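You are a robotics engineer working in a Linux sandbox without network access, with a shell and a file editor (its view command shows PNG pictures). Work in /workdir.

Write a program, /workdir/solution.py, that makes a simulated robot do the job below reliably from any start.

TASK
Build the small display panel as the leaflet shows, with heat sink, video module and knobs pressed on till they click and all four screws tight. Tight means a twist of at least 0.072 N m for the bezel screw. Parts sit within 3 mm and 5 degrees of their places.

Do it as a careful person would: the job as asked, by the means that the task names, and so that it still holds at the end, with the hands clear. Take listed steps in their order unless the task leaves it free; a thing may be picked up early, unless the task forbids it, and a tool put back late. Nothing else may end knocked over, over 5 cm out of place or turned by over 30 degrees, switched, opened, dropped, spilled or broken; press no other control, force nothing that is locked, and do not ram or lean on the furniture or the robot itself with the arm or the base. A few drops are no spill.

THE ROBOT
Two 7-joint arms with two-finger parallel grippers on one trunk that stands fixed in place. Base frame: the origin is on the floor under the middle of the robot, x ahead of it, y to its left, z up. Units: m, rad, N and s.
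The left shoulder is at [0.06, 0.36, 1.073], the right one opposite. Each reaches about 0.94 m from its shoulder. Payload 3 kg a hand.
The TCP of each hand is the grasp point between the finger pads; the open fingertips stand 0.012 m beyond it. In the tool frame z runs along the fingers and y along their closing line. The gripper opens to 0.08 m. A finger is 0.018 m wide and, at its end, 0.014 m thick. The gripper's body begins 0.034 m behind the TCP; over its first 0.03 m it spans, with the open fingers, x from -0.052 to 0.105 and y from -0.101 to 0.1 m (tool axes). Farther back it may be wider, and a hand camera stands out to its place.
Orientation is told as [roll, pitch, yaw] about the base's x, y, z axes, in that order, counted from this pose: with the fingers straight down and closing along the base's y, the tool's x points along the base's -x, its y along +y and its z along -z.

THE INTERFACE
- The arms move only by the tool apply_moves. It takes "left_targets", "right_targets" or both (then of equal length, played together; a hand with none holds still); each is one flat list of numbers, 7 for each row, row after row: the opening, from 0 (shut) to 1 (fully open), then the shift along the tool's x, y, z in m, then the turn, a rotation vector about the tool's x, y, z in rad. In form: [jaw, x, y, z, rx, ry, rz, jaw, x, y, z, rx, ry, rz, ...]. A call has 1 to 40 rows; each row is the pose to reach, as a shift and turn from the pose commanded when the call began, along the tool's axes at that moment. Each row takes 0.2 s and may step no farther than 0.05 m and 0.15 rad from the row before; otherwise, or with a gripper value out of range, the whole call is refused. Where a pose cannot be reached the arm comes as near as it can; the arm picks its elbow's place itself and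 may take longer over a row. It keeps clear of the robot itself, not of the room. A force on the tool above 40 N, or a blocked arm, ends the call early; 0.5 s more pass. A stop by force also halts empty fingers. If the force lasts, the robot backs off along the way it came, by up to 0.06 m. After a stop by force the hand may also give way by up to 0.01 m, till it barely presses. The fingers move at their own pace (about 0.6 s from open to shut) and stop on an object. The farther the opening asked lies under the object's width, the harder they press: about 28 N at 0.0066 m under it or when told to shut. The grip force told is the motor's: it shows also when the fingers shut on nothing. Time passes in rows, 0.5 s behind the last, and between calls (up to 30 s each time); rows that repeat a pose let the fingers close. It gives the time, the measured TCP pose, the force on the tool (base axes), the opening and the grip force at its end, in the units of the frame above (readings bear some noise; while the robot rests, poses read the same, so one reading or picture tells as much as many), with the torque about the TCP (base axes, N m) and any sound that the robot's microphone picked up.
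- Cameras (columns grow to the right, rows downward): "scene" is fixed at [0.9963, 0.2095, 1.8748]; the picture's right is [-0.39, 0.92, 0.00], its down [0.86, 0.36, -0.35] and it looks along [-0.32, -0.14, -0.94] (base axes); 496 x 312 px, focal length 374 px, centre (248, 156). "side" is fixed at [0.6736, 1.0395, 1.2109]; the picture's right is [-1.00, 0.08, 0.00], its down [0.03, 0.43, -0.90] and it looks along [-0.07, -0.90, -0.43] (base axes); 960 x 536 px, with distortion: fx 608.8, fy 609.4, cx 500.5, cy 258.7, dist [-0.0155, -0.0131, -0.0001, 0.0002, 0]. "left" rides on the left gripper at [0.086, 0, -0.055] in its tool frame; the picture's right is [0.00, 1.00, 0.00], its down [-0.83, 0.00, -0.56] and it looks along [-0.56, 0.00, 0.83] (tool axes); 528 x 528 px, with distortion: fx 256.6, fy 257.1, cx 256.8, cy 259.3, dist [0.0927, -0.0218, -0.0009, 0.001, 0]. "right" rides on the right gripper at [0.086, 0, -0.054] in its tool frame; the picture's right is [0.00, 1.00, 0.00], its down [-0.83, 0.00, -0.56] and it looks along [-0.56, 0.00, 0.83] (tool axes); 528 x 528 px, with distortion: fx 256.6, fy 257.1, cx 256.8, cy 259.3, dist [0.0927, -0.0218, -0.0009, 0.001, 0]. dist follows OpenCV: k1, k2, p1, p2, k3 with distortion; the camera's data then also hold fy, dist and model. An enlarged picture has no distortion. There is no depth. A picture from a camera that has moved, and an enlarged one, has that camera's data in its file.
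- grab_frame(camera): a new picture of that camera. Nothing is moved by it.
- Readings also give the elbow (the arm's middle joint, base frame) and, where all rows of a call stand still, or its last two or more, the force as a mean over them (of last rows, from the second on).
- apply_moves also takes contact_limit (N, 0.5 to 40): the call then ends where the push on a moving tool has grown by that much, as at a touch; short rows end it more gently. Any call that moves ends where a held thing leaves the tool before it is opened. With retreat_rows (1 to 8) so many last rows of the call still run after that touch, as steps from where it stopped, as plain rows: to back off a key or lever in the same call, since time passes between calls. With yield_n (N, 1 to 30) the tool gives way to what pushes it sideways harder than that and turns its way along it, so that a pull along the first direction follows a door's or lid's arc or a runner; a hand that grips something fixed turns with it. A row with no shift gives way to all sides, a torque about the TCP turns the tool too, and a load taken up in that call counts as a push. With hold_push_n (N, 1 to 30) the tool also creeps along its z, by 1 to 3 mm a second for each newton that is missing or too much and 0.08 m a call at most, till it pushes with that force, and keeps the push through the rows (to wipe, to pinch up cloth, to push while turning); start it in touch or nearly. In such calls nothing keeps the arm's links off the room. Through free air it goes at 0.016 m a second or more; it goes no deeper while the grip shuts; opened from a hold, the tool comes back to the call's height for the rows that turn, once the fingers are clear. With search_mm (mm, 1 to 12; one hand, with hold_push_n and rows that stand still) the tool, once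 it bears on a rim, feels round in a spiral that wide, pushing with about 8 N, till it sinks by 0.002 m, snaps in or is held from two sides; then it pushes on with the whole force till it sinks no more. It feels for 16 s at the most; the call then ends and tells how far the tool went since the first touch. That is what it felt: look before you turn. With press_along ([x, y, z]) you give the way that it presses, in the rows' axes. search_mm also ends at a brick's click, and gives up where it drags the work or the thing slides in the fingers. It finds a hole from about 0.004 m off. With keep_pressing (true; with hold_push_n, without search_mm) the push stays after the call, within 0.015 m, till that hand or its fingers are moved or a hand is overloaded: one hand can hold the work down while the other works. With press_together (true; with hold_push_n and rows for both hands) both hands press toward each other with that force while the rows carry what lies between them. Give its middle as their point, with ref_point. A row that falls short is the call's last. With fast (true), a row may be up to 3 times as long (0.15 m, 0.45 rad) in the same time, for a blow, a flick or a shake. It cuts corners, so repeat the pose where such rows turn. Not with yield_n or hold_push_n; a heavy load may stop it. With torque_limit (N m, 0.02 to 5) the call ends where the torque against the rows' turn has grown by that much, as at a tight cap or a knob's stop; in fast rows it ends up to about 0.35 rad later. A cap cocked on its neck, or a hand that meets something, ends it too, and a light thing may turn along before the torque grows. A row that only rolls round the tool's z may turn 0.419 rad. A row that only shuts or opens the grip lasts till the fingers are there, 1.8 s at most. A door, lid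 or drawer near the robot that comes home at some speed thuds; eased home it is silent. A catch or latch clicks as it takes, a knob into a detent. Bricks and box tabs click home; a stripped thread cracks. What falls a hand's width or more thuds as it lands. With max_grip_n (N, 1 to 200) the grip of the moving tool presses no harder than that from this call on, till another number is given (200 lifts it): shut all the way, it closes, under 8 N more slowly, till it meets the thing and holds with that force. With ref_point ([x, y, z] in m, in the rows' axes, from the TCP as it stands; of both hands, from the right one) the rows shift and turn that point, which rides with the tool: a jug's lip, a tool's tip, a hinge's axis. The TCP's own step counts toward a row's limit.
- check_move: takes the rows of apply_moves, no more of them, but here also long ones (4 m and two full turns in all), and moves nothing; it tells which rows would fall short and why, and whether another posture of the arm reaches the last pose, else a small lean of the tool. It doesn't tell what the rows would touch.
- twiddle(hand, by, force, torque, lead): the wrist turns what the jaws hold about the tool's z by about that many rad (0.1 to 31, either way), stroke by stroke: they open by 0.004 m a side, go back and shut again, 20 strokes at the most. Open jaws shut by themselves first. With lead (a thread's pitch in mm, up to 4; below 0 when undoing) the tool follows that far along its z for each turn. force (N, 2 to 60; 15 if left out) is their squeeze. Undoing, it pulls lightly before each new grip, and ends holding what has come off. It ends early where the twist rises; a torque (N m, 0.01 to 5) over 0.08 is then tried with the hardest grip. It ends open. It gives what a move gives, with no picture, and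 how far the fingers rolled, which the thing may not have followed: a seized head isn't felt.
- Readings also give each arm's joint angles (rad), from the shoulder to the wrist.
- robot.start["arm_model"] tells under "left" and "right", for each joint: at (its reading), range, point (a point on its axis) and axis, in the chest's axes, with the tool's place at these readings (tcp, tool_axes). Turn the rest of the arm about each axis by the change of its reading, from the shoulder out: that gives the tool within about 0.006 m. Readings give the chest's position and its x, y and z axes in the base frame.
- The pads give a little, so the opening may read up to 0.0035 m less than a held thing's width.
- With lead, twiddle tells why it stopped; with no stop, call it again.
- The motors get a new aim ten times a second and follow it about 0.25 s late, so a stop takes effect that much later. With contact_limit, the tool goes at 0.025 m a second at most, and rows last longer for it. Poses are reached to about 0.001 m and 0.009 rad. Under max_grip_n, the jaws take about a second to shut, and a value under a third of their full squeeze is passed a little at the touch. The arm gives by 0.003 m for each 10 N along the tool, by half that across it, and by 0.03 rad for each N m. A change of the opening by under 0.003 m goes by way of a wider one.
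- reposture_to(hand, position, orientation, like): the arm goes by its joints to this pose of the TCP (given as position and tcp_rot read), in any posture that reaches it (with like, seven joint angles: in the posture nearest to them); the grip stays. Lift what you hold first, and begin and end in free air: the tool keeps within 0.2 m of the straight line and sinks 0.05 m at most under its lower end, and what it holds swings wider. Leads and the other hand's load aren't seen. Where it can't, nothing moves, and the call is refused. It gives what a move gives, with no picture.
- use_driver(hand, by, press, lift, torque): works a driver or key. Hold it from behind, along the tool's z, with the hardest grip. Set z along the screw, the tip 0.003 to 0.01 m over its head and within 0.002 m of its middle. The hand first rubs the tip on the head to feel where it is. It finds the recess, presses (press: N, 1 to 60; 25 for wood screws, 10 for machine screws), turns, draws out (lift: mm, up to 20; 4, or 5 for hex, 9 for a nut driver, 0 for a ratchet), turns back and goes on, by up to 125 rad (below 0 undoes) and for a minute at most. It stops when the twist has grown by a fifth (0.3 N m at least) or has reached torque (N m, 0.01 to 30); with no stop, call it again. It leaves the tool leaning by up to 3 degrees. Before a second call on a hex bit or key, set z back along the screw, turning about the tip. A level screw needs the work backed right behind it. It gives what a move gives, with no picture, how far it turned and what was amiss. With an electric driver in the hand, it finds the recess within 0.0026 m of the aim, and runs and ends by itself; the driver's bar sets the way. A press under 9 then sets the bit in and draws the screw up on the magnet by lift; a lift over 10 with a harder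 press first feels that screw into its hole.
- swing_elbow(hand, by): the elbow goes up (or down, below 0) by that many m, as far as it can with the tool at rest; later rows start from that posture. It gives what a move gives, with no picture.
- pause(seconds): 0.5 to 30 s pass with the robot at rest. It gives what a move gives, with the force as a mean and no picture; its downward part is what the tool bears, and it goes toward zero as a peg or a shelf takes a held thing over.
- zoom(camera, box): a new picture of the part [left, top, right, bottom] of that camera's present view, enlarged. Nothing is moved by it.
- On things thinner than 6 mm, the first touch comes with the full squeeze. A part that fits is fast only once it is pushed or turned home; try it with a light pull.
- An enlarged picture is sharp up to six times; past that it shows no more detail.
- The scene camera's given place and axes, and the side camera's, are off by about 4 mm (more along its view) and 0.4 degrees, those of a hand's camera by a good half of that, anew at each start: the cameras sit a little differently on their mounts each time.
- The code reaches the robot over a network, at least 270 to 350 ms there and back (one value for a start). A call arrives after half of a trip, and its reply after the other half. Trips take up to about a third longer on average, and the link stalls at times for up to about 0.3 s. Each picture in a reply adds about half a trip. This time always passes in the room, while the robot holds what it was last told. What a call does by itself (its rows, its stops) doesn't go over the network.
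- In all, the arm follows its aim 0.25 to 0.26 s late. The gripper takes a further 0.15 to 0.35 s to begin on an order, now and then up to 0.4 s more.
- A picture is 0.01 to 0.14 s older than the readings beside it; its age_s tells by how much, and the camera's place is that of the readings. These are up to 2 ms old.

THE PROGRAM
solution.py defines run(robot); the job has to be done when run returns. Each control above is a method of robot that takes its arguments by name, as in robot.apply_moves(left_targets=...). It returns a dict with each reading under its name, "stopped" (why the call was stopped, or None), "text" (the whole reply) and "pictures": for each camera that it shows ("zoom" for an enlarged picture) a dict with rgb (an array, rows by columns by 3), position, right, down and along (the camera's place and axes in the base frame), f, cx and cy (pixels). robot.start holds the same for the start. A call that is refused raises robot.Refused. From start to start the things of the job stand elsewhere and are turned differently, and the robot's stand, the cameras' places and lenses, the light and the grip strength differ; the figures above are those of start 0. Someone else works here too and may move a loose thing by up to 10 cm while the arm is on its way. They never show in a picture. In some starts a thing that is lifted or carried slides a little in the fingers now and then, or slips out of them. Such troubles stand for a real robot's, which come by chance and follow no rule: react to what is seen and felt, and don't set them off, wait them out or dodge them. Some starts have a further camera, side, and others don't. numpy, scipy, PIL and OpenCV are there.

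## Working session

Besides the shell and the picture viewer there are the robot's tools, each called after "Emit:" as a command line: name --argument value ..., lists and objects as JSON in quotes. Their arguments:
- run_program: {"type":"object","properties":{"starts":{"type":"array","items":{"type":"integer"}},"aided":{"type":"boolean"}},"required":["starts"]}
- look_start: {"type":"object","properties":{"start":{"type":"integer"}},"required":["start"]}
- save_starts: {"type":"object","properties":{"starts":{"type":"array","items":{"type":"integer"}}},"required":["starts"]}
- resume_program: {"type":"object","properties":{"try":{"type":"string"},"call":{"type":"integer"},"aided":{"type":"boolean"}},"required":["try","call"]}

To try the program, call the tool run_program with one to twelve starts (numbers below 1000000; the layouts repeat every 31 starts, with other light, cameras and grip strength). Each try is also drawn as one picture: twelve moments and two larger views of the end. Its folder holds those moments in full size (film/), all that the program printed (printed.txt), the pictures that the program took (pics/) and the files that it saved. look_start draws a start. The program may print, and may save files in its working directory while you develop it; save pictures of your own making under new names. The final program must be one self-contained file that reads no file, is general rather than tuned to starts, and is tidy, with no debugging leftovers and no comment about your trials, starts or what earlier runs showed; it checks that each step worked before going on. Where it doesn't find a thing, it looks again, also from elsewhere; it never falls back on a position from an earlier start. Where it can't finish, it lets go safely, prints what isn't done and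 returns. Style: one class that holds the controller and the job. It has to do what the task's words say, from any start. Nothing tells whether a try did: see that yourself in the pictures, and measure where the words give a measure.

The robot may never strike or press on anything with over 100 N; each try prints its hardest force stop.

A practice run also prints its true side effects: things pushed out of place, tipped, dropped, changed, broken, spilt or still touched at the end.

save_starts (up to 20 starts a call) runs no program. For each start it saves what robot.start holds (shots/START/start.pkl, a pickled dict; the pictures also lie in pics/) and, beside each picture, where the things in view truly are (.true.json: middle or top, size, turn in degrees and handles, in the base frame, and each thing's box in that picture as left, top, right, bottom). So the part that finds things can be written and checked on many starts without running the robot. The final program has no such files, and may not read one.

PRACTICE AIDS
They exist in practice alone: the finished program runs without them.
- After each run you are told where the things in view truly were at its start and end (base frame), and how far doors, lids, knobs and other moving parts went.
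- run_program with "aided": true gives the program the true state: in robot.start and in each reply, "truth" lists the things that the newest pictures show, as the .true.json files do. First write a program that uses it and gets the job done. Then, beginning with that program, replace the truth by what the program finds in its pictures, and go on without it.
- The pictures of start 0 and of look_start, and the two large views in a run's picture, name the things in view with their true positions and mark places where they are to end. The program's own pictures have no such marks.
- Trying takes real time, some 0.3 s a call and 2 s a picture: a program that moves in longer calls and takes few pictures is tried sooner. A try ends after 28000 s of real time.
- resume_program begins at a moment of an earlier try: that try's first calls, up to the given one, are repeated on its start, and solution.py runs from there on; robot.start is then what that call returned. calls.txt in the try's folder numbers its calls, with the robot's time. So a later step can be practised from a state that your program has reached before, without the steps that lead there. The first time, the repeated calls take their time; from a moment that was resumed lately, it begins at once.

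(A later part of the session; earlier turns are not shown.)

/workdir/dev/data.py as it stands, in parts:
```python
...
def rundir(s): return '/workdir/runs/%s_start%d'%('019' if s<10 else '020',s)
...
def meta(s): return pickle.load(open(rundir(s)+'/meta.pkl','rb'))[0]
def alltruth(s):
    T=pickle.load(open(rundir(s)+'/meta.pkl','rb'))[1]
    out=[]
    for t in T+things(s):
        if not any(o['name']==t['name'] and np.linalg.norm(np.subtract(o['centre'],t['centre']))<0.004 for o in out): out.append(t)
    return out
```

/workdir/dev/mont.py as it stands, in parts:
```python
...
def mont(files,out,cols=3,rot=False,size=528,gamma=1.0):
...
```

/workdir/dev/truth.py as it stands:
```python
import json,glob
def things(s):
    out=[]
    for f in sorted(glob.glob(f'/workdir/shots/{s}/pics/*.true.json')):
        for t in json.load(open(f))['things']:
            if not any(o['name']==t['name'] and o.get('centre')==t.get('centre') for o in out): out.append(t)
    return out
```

```bash
cd /workdir; cat src/b_shapes.py src/c_vision.py
```

```text
# ---------------------------------------------------------------- what things look like
# An edge sample holds its place, tangent and outward direction, the normals of the two faces
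# that meet in it (for edges that show only as an outline), and the colour on its inner side.

ANY, LIGHT, BLUE, GREEN = range(4)
DARK, WARM, RED = -LIGHT, -BLUE, -GREEN


def sample(place, tangent, outward, colour, other_face=None):
    faces = np.zeros(6) if other_face is None else np.r_[outward, other_face]
    outward = outward if other_face is None else outward + other_face
    return np.r_[place, tangent, outward * (-1 if colour < 0 else 1), faces, abs(colour)]


def circle(radius, z, colour, count, x=0.0, y=0.0, face=None):
    return [sample([x, y, z] + radius * heading(a), heading(a + 90), heading(a), colour, face)
            for a in np.arange(count) * 360 / count]


def rectangle(half_x, half_y, z, colour, spacing, x=0.0, y=0.0, corner=0.0, face=None):
    samples = []
    for a in (0, 90, 180, 270):
        away, half = (half_y, half_x - corner) if a % 180 else (half_x, half_y - corner)
        count = max(1, round(2 * half / spacing))
        for along in (2 * np.arange(count) + 1 - count) * half / count:
            place = [x, y, z] + away * heading(a) + along * heading(a + 90)
            samples.append(sample(place, heading(a + 90), heading(a), colour, face))
    return samples


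def outline(solid, colour, spacing, fillet=0.0):
    """The edges of a solid that can make up its silhouette."""
    x, y, z, half_x, half_y, half_z, corner = solid
    cut, samples = 0.27 * fillet, []
    for face in (Z, -Z):
        level = z + face[2] * (half_z - cut)
        if corner == half_x:
            samples += circle(corner - cut, level, colour, round(6.3 * corner / spacing), x, y, face)
        else:
            samples += rectangle(half_x - cut, half_y - cut, level, colour, spacing, x, y, corner, face)
    count, step = max(1, round(2 * (half_z - fillet) / spacing)), 15 if corner else 90
    for a, i in product(np.arange(step / 2, 360, step), range(count)):
        core = np.sign(heading(a)) * [half_x - corner, half_y - corner, 0]
        place = [x, y, z + (2 * i + 1 - count) * (half_z - fillet) / count] + core + corner * heading(a)
        samples.append(sample(place, Z, heading(a - step / 2), colour, heading(a + step / 2)))
    return samples


def shape(solids, edges, grain, fold):
    """grain: mm per cell when searching; fold: like positions in a turn, 0 for a round thing."""
    solids = np.array(solids, float)
    low, high = (solids[:, :3] - solids[:, 3:6]).min(0), (solids[:, :3] + solids[:, 3:6]).max(0)
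    radius = norm(high - low) / 2
    return Record(solids=solids, edges=np.array(edges), grain=grain, fold=fold, top=high[2],
                  middle=(low + high) / 2, radius=radius, skin=skin(solids, np.clip(radius / 4, 3, 14)))


HOLES = [(-109, -42), (-109, 42), (109, -42), (109, 42)]
SHAFTS = [(-98, 0), (98, 0)]


def small_shapes():
    body, cap = post(14.7, 1, 13.8), post(14.65, 13.8, 18)
    knob = shape([post(14.8, 0, 18)], outline(body, DARK, 3) + outline(cap, ANY, 2.5, 1)
                 + circle(14.65, 13.8, LIGHT, 48, face=-Z), 0.8, 0)
    speaker = shape([post(17, 0, 15)], outline(post(16.9, 0.1, 15), ANY, 3) + circle(15.4, 15, DARK, 48), 0.6, 0)
    body, plug = block(13.05, 20.1, 5.1, 13.1, corner=1), block(4, 14, 0, 14)
    video = shape([body, plug], outline(body, BLUE, 3) + rectangle(8.15, 13.22, 14, WARM, 2), 1.2, 2)
    pins = [edge for x, y in product(np.linspace(-13.58, 13.58, 6), repeat=2)
            for edge in rectangle(1.42, 1.42, 13, LIGHT, 3, x, y)]
    sink = shape([block(15, 15, 0, 13)], pins + rectangle(14.8, 14.8, 0.2, ANY, 2.5, face=-Z), 0.6, 4)
    head, shank = post(4.55, 11.9, 15.4), post(2.38, 0.6, 12)
    screw = shape([head, post(2.4, 0, 12)], outline(head, ANY, 0.8, 1) + outline(shank, ANY, 1.2), 0.35, 0)
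    return dict(knob=knob, speaker=speaker, video=video, sink=sink, screw=screw)


def large_shapes():
    plate = block(48, 27, 0, 1.6, corner=2)
    marks = (circle(4, 1.6, WARM, 16, 42, 14) + circle(4, 1.6, WARM, 16, -42, -21)
             + rectangle(11.15, 11.15, 2.8, RED, 4, -18) + outline(block(6.57, 16.45, 1.6, 6.1, 23), LIGHT, 3))
    board = shape([plate, block(6.57, 16.45, 1.6, 6.1, 23), block(1, 17.5, 1.6, 6.1, -1.5),
                   block(1, 17.5, 1.6, 6.1, -34.5), block(3, 13, 1.6, 10, -44, 5)],
                  outline(plate, GREEN, 4) + marks, 1.6, 1)
    body = block(78, 28, 0, 9.3)
    display = shape([body], outline(body, ANY, 8) + rectangle(76.2, 26.1, 9.3, BLUE, 4), 2, 2)
    bars = [block(125, 16.3, 0, 6, 0, y, 8) for y in (-41.7, 41.7)] + [block(28.7, 50, 0, 6, x) for x in (-96.3, 96.3)]
    bezel = shape(bars, outline(block(125, 58, 0, 6, corner=10), DARK, 10) + rectangle(69.5, 27.5, 6.3, LIGHT, 6)
                  + rectangle(67.5, 25.5, 6.3, DARK, 6), 2.2, 2)
    return dict(board=board, display=display, bezel=bezel)


def standing_shapes():
    walls = [block(120, 1.5, 0, 39, 0, y) for y in (-56.5, 56.5)] + [block(1.5, 53, 0, 39, x) for x in (-123.5, 123.5)]
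    inside = ([block(125, 58, 0, 4, corner=10), post(20.5, 0, 9.5, 51)] + [post(7, 0, 39, *at) for at in HOLES]
              + [block(4.5, 31.5, 0, 35, x) for x in (-77.3, 77.3)] + [post(3, 0, 60, *at) for at in SHAFTS]
              + [block(8, 8, 0, 33, *at) for at in SHAFTS])
    inserts = [edge for at in HOLES for edge in circle(5.5, 39, WARM, 20, *at) + circle(2.6, 39.4, DARK, 10, *at)]
    housing = shape(walls + inside, inserts + rectangle(125, 58, 39.4, DARK, 10, corner=12, face=Z), 1.8, 1)
    body = block(80, 110, 0, 11, corner=8)
    tray = shape([body], outline(body, DARK, 6, 1), 3, 2)
    body = block(100, 80, 0, 6, corner=8)
    rest = shape([body], outline(body, DARK, 6, 1), 3, 2)
    body = block(40, 25, 0, 70)
    holder = shape([body], outline(body, DARK, 3), 2, 2)
    return dict(housing=housing, tray=tray, rest=rest, holder=holder)


SHAPES = {**small_shapes(), **large_shapes(), **standing_shapes()}


# ---------------------------------------------------------------- vision

CHANNELS = np.array([[1 / 3, 1 / 3, 1 / 3], [-0.7, 0, 0.7], [-0.5, 1, -0.5]], np.float32)
SIGHT_STEPS = np.array([1, 2, 3, 4.5, 6, 8, 10, 12.5, 15, 19, 25, 33, 45, 60, 80])
DIRECTIONS = 16


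def make_view(picture, hand, mount):
    """An enlarged picture with its camera's pose; mount corrects the pose that came with it."""
    told = np.eye(4)
    axes = np.column_stack([picture["right"], picture["down"], picture["along"]])
    told[:3, :3], told[:3, 3] = Rotation.from_matrix(axes).as_matrix(), 1000 * np.array(picture["position"])
    return Record(image=picture["rgb"].astype(np.float32), hand=hand, told=told, pose=told @ mount,
                  focal=picture["f"], centre=np.array([picture["cx"], picture["cy"]]) - 0.5)


def project(view, points):
    local = (points - view.pose[:3, 3]) @ view.pose[:3, :3]
    return local[..., :2] / local[..., 2:].clip(1) * view.focal + view.centre


def in_picture(view, pixels):
    return ((pixels > 3) & (pixels < np.array(view.image.shape[1::-1]) - 4)).all(-1)


def onto_level(view, points, level):
    """Where the lines of sight through the points cross a height."""
    eye = view.pose[:3, 3]
    return eye + (points - eye) * ((level - eye[2]) / (points - eye)[..., 2:])


def plan_view(view, centre, cells, grain):
    """The picture laid onto a level square about centre: colours, what is in view, and places."""
    offsets = np.arange(-cells, cells + 1) * grain
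    places = centre + offsets[:, None, None] * X + offsets[None, :, None] * Y
    pixels = project(view, places).astype(np.float32)
    shrink = grain * view.focal / norm(centre - view.pose[:3, 3])
    smooth = cv2.GaussianBlur(view.image, (0, 0), max(0.3, 0.4 * shrink))
    colours = cv2.remap(smooth, pixels, None, cv2.INTER_LINEAR, borderMode=cv2.BORDER_REPLICATE)
    return colours, in_picture(view, pixels), places


def seen_edges(form, frame, view, screens=()):
    """The edge samples that neither the thing itself nor a screen (pose, solids) hides."""
    edges = form.edges
    sight = unit(carry(inv(frame), view.pose[:3, 3]) - edges[:, :3])
    shows = (sight * edges[:, 9:12]).sum(1) * (sight * edges[:, 12:15]).sum(1) <= 0
    edges, sight = edges[shows], sight[shows]
    rays = edges[:, None, :3] + sight[:, None] * SIGHT_STEPS[:, None]
    free = gap(rays, form.solids).min(1) > -0.45
    for place, solids in screens:
        free &= gap(carry(inv(place) @ frame, rays), solids).min(1) > -0.2
    return edges[free]


def across(mapping, edges):
    """Places and outward normals of edge samples under a mapping into a plane."""
    places = mapping(edges[:, :3])
    normals = unit(mapping(edges[:, :3] + 0.1 * edges[:, 3:6]) - places)[:, ::-1] * [1, -1]
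    outward = mapping(edges[:, :3] + 0.1 * edges[:, 6:9]) - places
    return places, normals * np.where((normals * outward).sum(1) < 0, -1, 1)[:, None]


def edge_maps(view, centre, cells, grain):
    """For each colour and direction, how much each cell speaks for (+) or against (-) such an edge."""
    colours, valid, _ = plan_view(view, centre, cells, grain)
    channels = cv2.GaussianBlur(np.log(colours + 12) @ CHANNELS.T, (0, 0), 0.6)
    falls = -np.stack(np.gradient(channels, axis=(0, 1)), -1)
    sizes = norm(falls, axis=-1)
    ways = np.array([heading(a)[:2] for a in np.arange(DIRECTIONS) * 360 / DIRECTIONS], np.float32)
    votes = np.square(np.square((unit(falls) @ ways.T).clip(0))) * (sizes ** 2 / (sizes ** 2 + 0.03 ** 2))[..., None]
    either = votes.max(2, keepdims=True)
    votes = np.concatenate([np.maximum(either, np.roll(either, DIRECTIONS // 2, -1)), votes], 2)
    votes = np.ascontiguousarray(votes.reshape(*valid.shape, -1), np.float32)
    votes = 0.75 * cv2.dilate(votes, np.ones((3, 3))) + 0.25 * votes
    return np.ascontiguousarray(((votes - 0.4) * valid[..., None]).transpose(2, 0, 1), np.float32)


def search(form, views, frames, reach, keep):
    """Tries each frame at every level shift up to reach, and returns the best few."""
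    centre = np.mean([carry(frame, form.middle) for frame in frames], 0)
    shifts, extent = int(reach / form.grain), int(1.7 * form.radius / form.grain) + 8
    scores = np.zeros((len(frames), 2 * shifts + 1, 2 * shifts + 1), np.float32)
    for view in views:
        maps = edge_maps(view, centre, shifts + extent, form.grain)
        windows = sliding_window_view(maps, scores.shape[1:], (1, 2))
        for score, frame in zip(scores, frames):
            edges = seen_edges(form, frame, view)
            places, normals = across(lambda p: onto_level(view, carry(frame, p), centre[2])[:, :2], edges)
            i, j = (np.rint((places - centre[:2]) / form.grain).astype(int).clip(-extent, extent) + extent).T
            way = np.rint(bearing(normals.T) * DIRECTIONS / 360).astype(int) % DIRECTIONS
            score += windows[edges[:, 15].astype(int) * DIRECTIONS + way, i, j].sum(0)
    best = []
    for k in np.argsort(-scores.max((1, 2)))[:keep]:
        i, j = np.unravel_index(scores[k].argmax(), scores[k].shape)
        best.append(shifted(frames[k], form.grain * ((i - shifts) * X + (j - shifts) * Y)))
    return best


def match_edges(form, frame, view, reach, screens=()):
    """Looks across each edge sample, up to reach mm, for its edge in the picture."""
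    edges = seen_edges(form, frame, view, screens)
    pixels, normals = across(lambda p: project(view, carry(frame, p)), edges)
    scale = view.focal / carry(inv(view.pose) @ frame, form.middle)[2]
    span = max(reach * scale, 2.5)
    offsets = np.arange(-span - 3, span + 3, 0.25)
    inside = in_picture(view, pixels)
    edges, pixels, normals = edges[inside], pixels[inside], normals[inside]
    if len(edges) < 6:
        return None
    lines = pixels[:, None] + normals[:, None] * offsets[:, None]
    beside = (normals[:, ::-1] * [1, -1])[:, None]
    profiles = np.mean([cv2.remap(view.image, (lines + k * beside).astype(np.float32), None, cv2.INTER_CUBIC,
                                  borderMode=cv2.BORDER_REPLICATE) for k in (-1.5, 0, 1.5)], 0)
    falls = -4 * gaussian_filter1d(profiles, 3.5, axis=1, order=1) @ CHANNELS.T
    falls = np.concatenate([norm(falls, axis=2, keepdims=True), falls], 2)
    rows = np.arange(len(edges))
    strength = falls[rows, :, edges[:, 15].astype(int)] / (profiles.mean((1, 2)) + 12)[:, None]
    peak = (strength >= np.roll(strength, 1, 1)) & (strength > np.roll(strength, -1, 1)) & (np.abs(offsets) <= span)
    merit = np.sqrt(strength.clip(0)) * peak * (1 - 0.5 * (offsets / span) ** 2)
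    best = merit.argmax(1)
    found = (strength * peak)[rows, best].clip(0)
    return Record(view=view, points=edges[:, :3], pixels=lines[rows, best], normals=normals, scale=scale,
                  span=span, miss=offsets[best], weight=found ** 2 / (found ** 2 + 0.012 ** 2))


def misses(match, frame):
    return ((project(match.view, carry(frame, match.points)) - match.pixels) * match.normals).sum(1)


def fit(form, frame, views, slack, reach=None, screens=()):
    """Moves frame till the thing's edges lie on those in the pictures.

    slack tells how far it may be off: in level shift, in height (mm) and in tilt (degrees).
    Returns the pose, the share of the edges that were found, and the weight of evidence.
    """
    start = frame = frame @ pose(*form.middle)
    back = pose(*-form.middle)
    stiffness = np.diag(1 / np.r_[slack[0], slack[0], slack[1], np.radians([slack[2], slack[2], 20])] ** 2)
    reach = reach or 2 * form.grain
    for share in (1, 0.7, 0.45, 0.3, 0.2):
        matches = [m for view in views if (m := match_edges(form, frame @ back, view, share * reach, screens))]
        for _ in range(3):
            normal, pull = stiffness.copy(), stiffness @ difference(frame, start)
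            for m in matches:
                camera, places = m.view.pose, carry(frame @ back, m.points)
                local = carry(inv(camera), places)
                slope = np.c_[m.normals, -(m.normals * local[:, :2]).sum(1) / local[:, 2]]
                slope = slope * (m.view.focal / local[:, 2:]) @ camera[:3, :3].T
                slope = np.c_[slope, np.cross(places - frame[:3, 3], slope)]
                miss = misses(m, frame @ back)
                weighted = slope.T * (0.3 * m.weight / (1 + (3 * miss / m.span) ** 2))
                normal += weighted @ slope
                pull -= weighted @ miss
            frame = nudged(frame, np.linalg.solve(normal, pull))
    frame = frame @ back
    hits = [m.weight / (1 + (misses(m, frame) / max(1.2, 0.3 * m.scale)) ** 4) for m in matches]
    hits = np.concatenate(hits + [np.zeros(1)])
    return Record(pose=frame, quality=hits.mean(), evidence=(hits - 0.4).sum())


def resting(form, place, leans):
    """Poses of a thing that rests on place with each of the leans, in all directions."""
    step = min(15, np.degrees(2.6 * form.grain / form.radius))
    spins = np.arange(0, 360 / form.fold, step) if form.fold else [0]
    frames = []
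    for lean in leans:
        if lean % 180 == 0:
            turns = [pose(yaw=spin, pitch=lean) for spin in spins]
        elif lean < 60:
            turns = [pose(yaw=way, pitch=lean) @ pose(yaw=spin - way)
                     for way in np.arange(0, 360, 30 if lean > 20 else 60) for spin in spins]
        else:
            sides = np.arange(0, 360 / form.fold, 90) if form.fold else [0]
            turns = [pose(yaw=way, pitch=lean) @ pose(yaw=side) for way in np.arange(0, 360, step) for side in sides]
        for turn in turns:
            low = carry(turn, form.skin)[:, 2].min()
            frames.append(shifted(turn, place - carry(turn, form.middle) * [1, 1, 0] - low * Z))
    return frames
```

```bash
cd /workdir/dev; cat lib.py data.py t1.py t2.py mont.py
```

```text
import glob,sys,os
os.environ['OMP_NUM_THREADS']='1'; os.environ['OPENBLAS_NUM_THREADS']='1'
sys.path.insert(0,'/workdir/dev')
exec(compile(''.join(open(f).read() for f in sorted(glob.glob('/workdir/src/*.py'))),'all','exec'))
from data import *
np.set_printoptions(precision=2,suppress=True,linewidth=200)
NAME={'bezel screw':'screw','control knob':'knob','round speaker':'speaker','heat sink':'sink','video module':'video','main board':'board','display module':'display','panel bezel':'bezel','panel housing':'housing','electric cross screwdriver':'driver'}
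def draw(view,form,frame,scale=1,screens=(),im=None,col=(0,0,255),text=None):
    if im is None: im=cv2.resize(((view.image[:,:,::-1]/255)**0.75*255).astype(np.uint8),None,fx=scale,fy=scale)
    for p in project(view,carry(frame,seen_edges(form,frame,view,screens)[:,:3])):
        if np.abs(p).max()<5000: cv2.circle(im,tuple(int(round((a+.5)*scale*8-4)) for a in p),10,col,-1,cv2.LINE_AA,3)
    if text: cv2.putText(im,text,(3,14),0,0.45,(0,255,255),1)
    return im
def sheet(ims,cols,size,out='/workdir/pics/m.png'):
    ims=[cv2.resize(i,(size,size),interpolation=cv2.INTER_AREA) for i in ims]; ims+=[ims[0]*0]*(-len(ims)%cols)
    cv2.imwrite(out,np.vstack([np.hstack(ims[i:i+cols]) for i in range(0,len(ims),cols)]))
def zooms(kind,starts=range(20)):
    for s in starts:
        for n,i,h,f,P,t in meta(s):
            if NAME.get(n,n)==kind:
                v=make_view(loadpic(rundir(s)+'/'+f),h,np.eye(4))
                if t is None or in_picture(v,project(v,np.array(t['centre'])*1e3)): yield s,f,v,t

def tune(build,x0,cases,slack=(20,2,0.3),rounds=4,reach=None,grain_reach=1.0):
    """cases: list of [views, pose]; Gauss-Newton on the model's parameters with poses refitted"""
    x=np.array(x0,float)
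    for it in range(rounds):
        F=build(x); A=np.eye(len(x))*1.0; b=np.zeros(len(x)); qs=[]
        D=[]
        for k in range(len(x)):
            G=build(x+1e-4*np.eye(len(x))[k])
            if len(G.edges)!=len(F.edges): G=build(x-1e-4*np.eye(len(x))[k]); D.append(-(G.edges[:,:3]-F.edges[:,:3])/1e-4)
            else: D.append((G.edges[:,:3]-F.edges[:,:3])/1e-4)
        idx={tuple(p):i for i,p in enumerate(F.edges[:,:3])}
        for c in cases:
            r=fit(F,c[1],c[0],slack,reach); qs.append(r.quality)
            J=[];E=[];W=[]
            for v in c[0]:
                m=match_edges(F,r.pose,v,grain_reach*(1 if it<2 else 0.5))
                if m is None: continue
                e=misses(m,r.pose); ii=[idx[tuple(p)] for p in m.points]; P=m.points; cols=[]
                for d in D:
                    m.points=P+0.01*d[ii]; cols.append((misses(m,r.pose)-e)/0.01)
                m.points=P
                for k in range(6): cols.append((misses(m,nudged(r.pose,np.eye(6)[k]*1e-4))-e)/1e-4)
                J.append(np.array(cols).T);E.append(e);W.append(0.3*m.weight/(1+(2*e/m.span)**2))
            if not J: continue
            J=np.vstack(J);E=np.concatenate(E);W=np.concatenate(W); n=len(x)
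            N=J.T*W@J; g=-J.T*W@E
            S=np.diag(1/np.r_[slack[0],slack[0],slack[1],np.radians([slack[2],slack[2],20])]**2); N[n:,n:]+=S; g[n:]+=S@difference(r.pose,c[1])
            K=N[:n,n:]@inv(N[n:,n:]); A+=N[:n,:n]-K@N[n:,:n]; b+=g[:n]-K@g[n:]
        print('  q',np.percentile(qs,[5,50]).round(3),x.round(2))
        x=x+np.linalg.solve(A,b)
    return x
import pickle,json,cv2,glob,numpy as np,sys
sys.path.insert(0,'/workdir/dev')
from truth import things
def rundir(s): return '/workdir/runs/%s_start%d'%('019' if s<10 else '020',s)
def loadpic(name):
    d=json.load(open(name+'.json')); d['rgb']=cv2.imread(name+'.png')[:,:,::-1].copy(); return d
def meta(s): return pickle.load(open(rundir(s)+'/meta.pkl','rb'))[0]
def alltruth(s):
    T=pickle.load(open(rundir(s)+'/meta.pkl','rb'))[1]
    out=[]
    for t in T+things(s):
        if not any(o['name']==t['name'] and np.linalg.norm(np.subtract(o['centre'],t['centre']))<0.004 for o in out): out.append(t)
    return out
from lib import *
import time
kind=sys.argv[1]; F=SHAPES[kind]; out=[]; t0=time.time()
for s,f,v,t in zooms(kind):
    c=np.array(t['centre'])*1e3; c[2]=t['foot_top_z'][0]*1e3
    fr=resting(F,c+[4,-3,0],[0] if t['tilt']<3 else [0,15,30,78] if kind=='screw' else [0,15,30])
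    r=max((fit(F,g,[v],(20,2,3 if t['tilt']<3 else 10)) for g in search(F,[v],fr,12,3)),key=lambda r:r.evidence)
    e=carry(r.pose,F.middle)-np.array(t['centre'])*1e3
    out.append((r.quality,s,f,e,angle(r.pose[:3,2],Z),t['tilt'],draw(v,F,r.pose,text='%d %s %.2f'%(s,f,r.quality))[100:428,100:428]))
out.sort(key=lambda o:o[0])
print(kind,len(out),'time',(time.time()-t0)/len(out),'q',np.percentile([o[0] for o in out],[0,5,25,50,90]),'mean err',np.median([o[3] for o in out],0),'tilt err',np.percentile([abs(o[4]-o[5]) for o in out],[50,90,100]))
for o in out[:6]: print('  %.2f'%o[0],*o[1:4],'%.1f'%o[4],o[5])
sheet([o[6] for o in out[:6]+out[len(out)//2:len(out)//2+2]],8,240,'/workdir/pics/t_%s.png'%kind)
from lib import *
def knob(x):
    body,cap=post(x[0],0,x[1]),post(x[2],x[1],18)
    return shape([body,cap],circle(x[0],x[3],DARK,32,face=-Z)+circle(x[4],x[5],ANY,32,face=Z)+circle(x[2],x[1],LIGHT,40),0.8,0)
def speaker(x):
    return shape([post(17,0,15)],circle(x[0],x[1],ANY,32,face=-Z)+circle(x[2],x[3],ANY,32)+circle(x[4],15,DARK,48),0.6,0)
def video(x):
    return shape([block(13,20,x[0],x[1],corner=1)],rectangle(x[2],x[3],x[0],BLUE,3.1,face=-Z,corner=1)+rectangle(x[2],x[3],x[1],BLUE,3.1,face=Z,corner=1)+rectangle(x[4],x[5],14,WARM,2.1),1.2,2)
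def sink(x):
    pins=[e for a,b in product(np.linspace(-x[0],x[0],6),repeat=2) for e in rectangle(x[1],x[1],x[2],LIGHT,3,a,b)]
    return shape([block(15,15,0,x[2])],pins+rectangle(x[3],x[3],x[4],ANY,2.6,face=-Z),0.6,4)
def screw(x):
    return shape([post(x[0],x[1],x[3]),post(x[4],0,12)],circle(x[0],x[1],ANY,32,face=-Z)+circle(x[2],x[3],ANY,32,face=Z)+outline(post(x[4],x[5],12),ANY,1.25),0.35,0)
for kind,build,x0 in [('knob',knob,[14.7,14.5,14.5,0,14.2,17.8]),('speaker',speaker,[17,0,17,15,15.4]),('video',video,[5.3,13.7,12.8,19.8,8,13]),('sink',sink,[13.75,1.25,13,15,0]),('screw',screw,[4.6,12.2,4.4,15.4,2.4,0])]:
    F=build(np.array(x0,float)); cases=[]
    for s,f,v,t in list(zooms(kind))[:70]:
        if t['tilt']>1: continue
        c=np.array(t['centre'])*1e3; c[2]=t['foot_top_z'][0]*1e3
        cases.append([[v],search(F,[v],resting(F,c,[0]),10,1)[0]])
    print(kind,len(cases)); print(tune(build,x0,cases,(20,0.7,0.1),5))
import sys,cv2,numpy as np
def mont(files,out,cols=3,rot=False,size=528,gamma=1.0):
    ims=[]
    for f in files:
        im=cv2.imread(f) if isinstance(f,str) else f
        if im is None: continue
        if rot: im=im[::-1,::-1]
        s=size/max(im.shape[:2]); im=cv2.resize(im,None,fx=s,fy=s,interpolation=cv2.INTER_AREA if s<1 else cv2.INTER_CUBIC)
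        if gamma!=1: im=((im/255.)**gamma*255).astype(np.uint8)
        c=np.zeros((size,size,3),np.uint8); c[:im.shape[0],:im.shape[1]]=im[:size,:size]
        if isinstance(f,str): cv2.putText(c,'/'.join(f.split('/')[-3:])[-40:],(3,14),0,0.45,(0,255,255),1)
        ims.append(c)
    while len(ims)%cols: ims.append(np.zeros((size,size,3),np.uint8))
    cv2.imwrite(out,np.vstack([np.hstack(ims[i:i+cols]) for i in range(0,len(ims),cols)]))
if __name__=='__main__':
    import argparse
    a=argparse.ArgumentParser(); a.add_argument('files',nargs='+'); a.add_argument('-o',default='/tmp/m.png'); a.add_argument('-c',type=int,default=3); a.add_argument('-r',action='store_true'); a.add_argument('-s',type=int,default=528); a.add_argument('-g',type=float,default=1.0)
    a=a.parse_args(); mont(a.files,a.o,a.c,a.r,a.s,a.g)
```

```bash
cd /workdir/dev; cat base.py base2.py
```

```text
import numpy as np, cv2, json, pickle
from scipy.spatial.transform import Rotation as Rot
R0=np.diag([-1.,1,-1])
def ori(yaw=0,pitch=0,roll=0):
    return Rot.from_euler('xyz',[roll,pitch,yaw]).as_matrix()@R0
class B:
    def __init__(s,robot):
        s.r=robot; s.last=robot.start; s.n=0
        if 'left_position' not in s.last: s.last=robot.pause(seconds=0.5)
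        s.jaw={h:min(1,s.last[h+'_gripper_width']/0.08) for h in('left','right')}
        s.truth=robot.start.get('truth')
    def pose(s,h):
        return np.array(s.last[h+'_position']), Rot.from_euler('xyz',s.last[h+'_tcp_rot']).as_matrix()@R0
    def go(s,h,p,R=None,jaw=None,step=0.04,**kw):
        p0,Ra=s.pose(h)
        if R is None:R=Ra
        if jaw is not None:s.jaw[h]=jaw
        d=Ra.T@(np.array(p)-p0); w=Rot.from_matrix(Ra.T@R).as_rotvec()
        n=int(max(1,np.ceil(np.linalg.norm(d)/step),np.ceil(np.linalg.norm(w)/0.13)))
        rows=[]
        for i in range(1,n+1): rows+=[s.jaw[h],*(d*i/n),*(w*i/n)]
        s.last=s.r.apply_moves(**{h+'_targets':[float(x) for x in rows]},**kw)
        if s.last['stopped']:print('stopped',s.last['stopped'])
        return s.last
    def grab(s,c):
        return s.r.grab_frame(camera=c)['pictures'][c]
    def proj(s,pic,P):
        P=np.atleast_2d(P)-pic['position']
        x=P@pic['right']/(P@pic['along']);y=P@pic['down']/(P@pic['along'])
        if 'dist' in pic:
            k1,k2,p1,p2,k3=pic['dist'];r2=x*x+y*y;k=1+k1*r2+k2*r2*r2+k3*r2**3
            x,y=x*k+2*p1*x*y+p2*(r2+2*x*x),y*k+p1*(r2+2*y*y)+2*p2*x*y
        return np.stack([x*pic['f']+pic['cx'],y*pic.get('fy',pic['f'])+pic['cy']],1)
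    def zoomat(s,c,pic,P,size,name=None):
        u,v=s.proj(pic,P)[0]; d=(np.array(P)-pic['position'])@pic['along']; hw=size/2/d*pic['f']
        r=s.r.zoom(camera=c,box=[int(u-hw),int(v-hw),int(u+hw),int(v+hw)])
        z=r['pictures']['zoom']
        if name: s.save(z,name)
        return z
    def save(s,z,name):
        cv2.imwrite(name+'.png',z['rgb'][:,:,::-1])
        json.dump({k:(v.tolist() if hasattr(v,'tolist') else v) for k,v in z.items() if k!='rgb'},open(name+'.json','w'))
    def camto(s,h,C,R,**kw):
        return s.go(h,np.array(C)-R@np.array([0.086,0,-0.054]),R,**kw)
    def view(s,h,T,dist,yaw,pitch,off=0.0,roll=0):
        R=ori(yaw,pitch,roll); a=0.597-off
        ax=R@np.array([-np.sin(a),0,np.cos(a)])
        return s.camto(h,np.array(T)-ax*dist,R)
    def chk(s,h,p,R):
        p0,Ra=s.pose(h)
        d=Ra.T@(np.array(p)-p0); w=Rot.from_matrix(Ra.T@R).as_rotvec()
        return s.r.check_move(**{h+'_targets':[1.0]+[float(x) for x in (*d,*w)]})['text']
    def fine(s,h,p,R,n=3,show=False):
        for i in range(n):
            s.go(h,p,R); q,Q=s.pose(h)
            e=(q-p)*1e3; a=Rot.from_matrix(Q@R.T).as_rotvec()*1e3
            if show: print('  err',e.round(2),a.round(0))
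            if np.abs(e).max()<0.2 and np.abs(a).max()<2.5:break
    def grip(s,h,w,**kw):
        s.jaw[h]=w/0.08
        s.last=s.r.apply_moves(**{h+'_targets':[s.jaw[h],0,0,0,0,0,0]},**kw); return s.last
    def say(s,h,tag='',r=None):
        r=r or s.last
        std=('stopped','text','time_s','chest position','chest axes','truth','pictures','arm_model')
        print(tag,'t',r['time_s'],r['stopped'],r[h+'_position'],r[h+'_tcp_rot'],'F',r.get(h+'_mean force',r[h+'_ft_force']),'M',r[h+'_moment'],'w',r[h+'_gripper_width'],r[h+'_grip_force'],{k:v for k,v in r.items() if k not in std and not k.startswith(('left_','right_')) and 'joints allow' not in k})
    def tr(s,h,*names):
        r=s.r.grab_frame(camera=h)
        for t in r['truth']:
            if any(n in t['name'] for n in names): print('   T',t['name'],t['centre'],t.get('yaw'),t.get('tilt'),t.get('foot_top_z'))
        return r['pictures'][h]
    def tip(s,h,name,w=60):
        s.save(s.r.zoom(camera=h,box=[257-w,355-w,257+w,355+w])['pictures']['zoom'],name)
    def path(s,h,poses,**kw):
        p0,Ra=s.pose(h); rows=[]
        for p,R in poses:
            rows+=[s.jaw[h],*(Ra.T@(np.array(p)-p0)),*Rot.from_matrix(Ra.T@R).as_rotvec()]
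        s.last=s.r.apply_moves(**{h+'_targets':[float(x) for x in rows]},**kw); return s.last
    def err(s,h,p,R,tag=''):
        q,Q=s.pose(h); e=(q-p)*1e3; a=Rot.from_matrix(Q@R.T).as_rotvec()*1e3
        print('  err',tag,e.round(2),a.round(0)); return e,a
    def settle(s,h,p,R,n=3,mode=1):
        p=np.array(p)
        for i in range(n):
            Rq=Rot.from_rotvec([0.025,0.0,0.015]).as_matrix()@R if mode else R
            s.path(h,[(p+[0,0.004,0.010],Rq),(p+[0,0.004,0.010],Rq),(p+[0,0,0.01],R),(p+[0,0,0.005],R),(p,R)])
            e,a=s.err(h,p,R)
            if np.abs(e).max()<0.15 and np.abs(a).max()<2.5:break
class D(B):
    """dead-reckoned"""
    def __init__(s,robot):
        B.__init__(s,robot); s.cmd={h:s.pose(h) for h in('left','right')}
    def rows(s,h,poses,**kw):
        p0,Ra=s.cmd[h]; rows=[]
        for p,R in poses: rows+=[s.jaw[h],*(Ra.T@(np.array(p)-p0)),*Rot.from_matrix(Ra.T@R).as_rotvec()]
        s.last=s.r.apply_moves(**{h+'_targets':[float(x) for x in rows]},**kw)
        s.cmd[h]=s.pose(h) if s.last['stopped'] or 'hold_push_n' in kw or 'yield_n' in kw else (np.array(poses[-1][0],float),poses[-1][1])
        return s.last
    def go(s,h,p,R=None,jaw=None,step=0.04,still=2,**kw):
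        p0,Ra=s.cmd[h]; p=np.array(p,float)
        if R is None:R=Ra
        if jaw is not None:s.jaw[h]=jaw/0.08
        w=Rot.from_matrix(Ra.T@R).as_rotvec()
        n=int(max(1,np.ceil(np.linalg.norm(p-p0)/step),np.ceil(np.linalg.norm(w)/0.13)))
        return s.rows(h,[(p0+(p-p0)*i/n,Ra@Rot.from_rotvec(w*i/n).as_matrix()) for i in range(1,n+1)]+[(p,R)]*still,**kw)
    def by(s,h,d,**kw): return s.go(h,s.cmd[h][0]+d,**kw)
    def push(s,h,f,n=5,**kw):
        return s.rows(h,[s.cmd[h]]*n,hold_push_n=f,press_along=(s.cmd[h][1].T@[0,0,-1]).tolist(),**kw)
    def say(s,h,tag='',r=None):
        r=r or s.last
        extra=[l for l in r['text'].split('\n') if not l.startswith(('left_','right_','time_s','chest','truth')) and 'joints allow' not in l]
        print(tag,'t',r['time_s'],r[h+'_position'],r[h+'_tcp_rot'],'F',r.get(h+'_mean force',r[h+'_ft_force']),'w',r[h+'_gripper_width'],r[h+'_grip_force'],' | '.join(e[:250] for e in extra))
HC=np.array([0.74466,0.09006]); HY=np.radians(-89.82)
def H(x,y,z): return np.array([HC[0]+(x*np.cos(HY)-y*np.sin(HY))/1e3,HC[1]+(x*np.sin(HY)+y*np.cos(HY))/1e3,z/1e3])
UP=np.array([0,0,1.])
def where(b,h,name,near=None):
    c=[t for t in b.r.grab_frame(camera=h)['truth'] if t['name']==name]
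    p=b.pose(h)[0] if near is None else near
    t=min(c,key=lambda t:np.linalg.norm(t['centre']-p)); return np.array(t['centre']),np.radians(t['yaw'])
def sync(b,h,g=0.6):
    p,R=b.cmd[h]; q,Q=b.pose(h); b.cmd[h]=(p+g*(q-p),R@Rot.from_rotvec(g*Rot.from_matrix(R.T@Q).as_rotvec()).as_matrix())
def align(b,h,name,T):
    c,_=where(b,h,name); d=T-c; d[2]=-0.002; print('   align',d); b.by(h,d)
```

```bash
cd /workdir/dev; python3 -c "
from lib import *
for m in meta(0)[:60]: print(m[0],m[1],m[2],m[3])
for t in alltruth(0): print({k:v for k,v in t.items() if k not in ('box',)})
"
```

```text
first -1 left k00
survey 0 left k01
main board 0 left k02
display module 0 left k03
panel bezel 0 left k04
bezel screw 0 left k05
survey 1 left k06
panel bezel 1 left k07
survey 2 left k08
panel housing 2 left k09
survey 3 left k10
video module 3 left k11
bezel screw 3 left k12
panel housing 3 left k13
survey 4 right k14
heat sink 4 right k15
bezel screw 4 right k16
bezel screw 4 right k17
bezel screw 4 right k18
control knob 4 right k19
control knob 4 right k20
survey 5 right k21
bezel screw 5 right k22
survey 6 right k23
video module 6 right k24
survey 7 right k25
round speaker 7 right k26
heat sink 7 right k27
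video module 7 right k28
control knob 7 right k29
{'name': 'main board', 'centre': [0.611, 0.381, 0.758], 'size': [0.096, 0.054, 0.011], 'yaw': -98.0, 'tilt': 0, 'foot_top_z': [0.753, 0.764], 'station': 0}
{'name': 'round speaker', 'centre': [0.551, -0.069, 0.747], 'size': [0.034, 0.034, 0.015], 'yaw': -165.0, 'tilt': 0, 'foot_top_z': [0.74, 0.755], 'station': 0}
{'name': 'display module', 'centre': [0.69, 0.371, 0.758], 'size': [0.156, 0.056, 0.01], 'yaw': -98.0, 'tilt': 0, 'foot_top_z': [0.753, 0.763], 'station': 0}
{'name': 'panel bezel', 'centre': [0.83, 0.459, 0.762], 'size': [0.25, 0.116, 0.007], 'yaw': -84.0, 'tilt': 0, 'foot_top_z': [0.759, 0.766], 'station': 0}
{'name': 'heat sink', 'centre': [0.561, -0.269, 0.752], 'size': [0.03, 0.03, 0.013], 'yaw': -49.0, 'tilt': 24, 'foot_top_z': [0.74, 0.764], 'station': 0}
{'name': 'video module', 'centre': [0.631, -0.03, 0.747], 'size': [0.026, 0.04, 0.014], 'yaw': -123.0, 'tilt': 0, 'foot_top_z': [0.74, 0.754], 'station': 0}
{'name': 'bezel screw', 'centre': [0.701, -0.425, 0.748], 'size': [0.009, 0.009, 0.016], 'yaw': -65.0, 'tilt': 0, 'foot_top_z': [0.74, 0.756], 'station': 0}
{'name': 'bezel screw', 'centre': [0.557, 0.061, 0.748], 'size': [0.009, 0.009, 0.016], 'yaw': 27.0, 'tilt': 0, 'foot_top_z': [0.74, 0.756], 'station': 0}
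{'name': 'bezel screw', 'centre': [0.73, -0.394, 0.748], 'size': [0.009, 0.009, 0.016], 'yaw': -153.0, 'tilt': 0, 'foot_top_z': [0.74, 0.756], 'station': 0}
{'name': 'bezel screw', 'centre': [0.554, -0.379, 0.748], 'size': [0.009, 0.009, 0.016], 'yaw': 143.0, 'tilt': 0, 'foot_top_z': [0.74, 0.756], 'station': 0}
{'name': 'control knob', 'centre': [0.693, -0.285, 0.76], 'size': [0.03, 0.03, 0.018], 'yaw': 97.0, 'tilt': 0, 'foot_top_z': [0.751, 0.769], 'station': 0}
{'name': 'control knob', 'centre': [0.628, -0.463, 0.749], 'size': [0.03, 0.03, 0.018], 'yaw': -59.0, 'tilt': 0, 'foot_top_z': [0.74, 0.758], 'station': 0}
{'name': 'display rest', 'centre': [0.65, 0.376, 0.746], 'size': [0.2, 0.16, 0.013], 'yaw': -98.0, 'tilt': 0, 'foot_top_z': [0.74, 0.753], 'station': 0}
{'name': 'bezel rest', 'centre': [0.83, 0.459, 0.749], 'size': [0.2, 0.11, 0.019], 'yaw': -84.0, 'tilt': 0, 'foot_top_z': [0.74, 0.759], 'station': 0}
{'name': 'small parts board', 'centre': [0.657, -0.224, 0.745], 'size': [0.22, 0.16, 0.011], 'yaw': -83.0, 'tilt': 0, 'foot_top_z': [0.74, 0.751], 'station': 0}
{'name': 'electric cross screwdriver', 'centre': [0.864, -0.252, 0.899], 'size': [0.042, 0.042, 0.134], 'yaw': -71.0, 'tilt': 0, 'foot_top_z': [0.832, 0.966], 'station': 0}
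{'name': 'film bin', 'centre': [1.163, 0.55, 1.103], 'size': [0.135, 0.177, 0.1], 'yaw': -90.0, 'tilt': 1, 'foot_top_z': [1.052, 1.154], 'station': 1}
{'name': 'panel housing', 'centre': [0.745, 0.09, 0.784], 'size': [0.25, 0.116, 0.06], 'yaw': -90.0, 'tilt': 0, 'foot_top_z': [0.754, 0.814], 'station': 2}
{'name': 'leaflet', 'centre': [0.995, 0.086, 0.873], 'size': [0.42, 0.193, 0.265], 'yaw': -104.0, 'tilt': 0, 'foot_top_z': [0.74, 1.005], 'station': 2}
{'name': 'way bar (green end pushed in: it drives in; red: o', 'centre': [0.859, -0.253, 0.848], 'moves': 'slides', 'axis': [-0.94, -0.33, -0.01], 'now': 0.005, 'shut_open': [-0.005, 0.005], 'station': 4}
{'name': 'electric cross screwdriver shaft', 'centre': [0.864, -0.252, 0.795], 'moves': 'turns', 'axis': [-0.01, 0.0, 1.0], 'pivot': [0.865, -0.252, 0.746], 'now': 0.0, 'shut_open': [0.0, 360.0], 'station': 5}
{'name': 'tool block', 'centre': [0.865, -0.252, 0.775], 'size': [0.105, 0.07, 0.07], 'yaw': -71.0, 'tilt': 0, 'foot_top_z': [0.74, 0.81], 'station': 5}
{'name': 'cross screwdriver', 'centre': [0.782, -0.24, 0.755], 'size': [0.204, 0.034, 0.031], 'yaw': -90.0, 'tilt': 0, 'foot_top_z': [0.74, 0.771], 'handles': [[0.782, -0.183, 0.755]], 'station': 7}
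```

View /workdir/start0/pics/000_side.png

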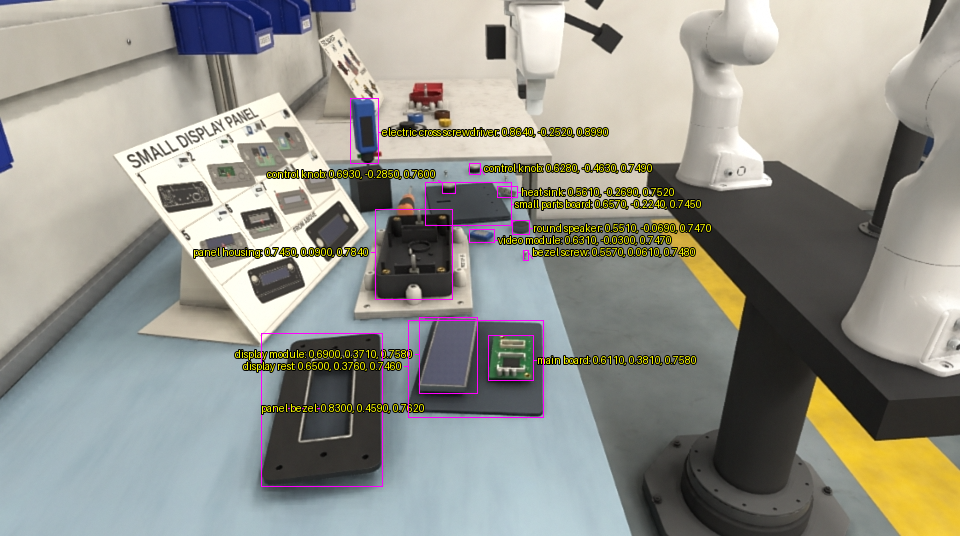

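```bash
cd /workdir/dev; python3 -c "
from lib import *
from mont import mont
mont([rundir(0)+'/'+m[3]+'.png' for m in meta(0) if m[0] in('first','survey')],'/workdir/pics/m.png',3,False,480)
"
```

```text
(no output)
```

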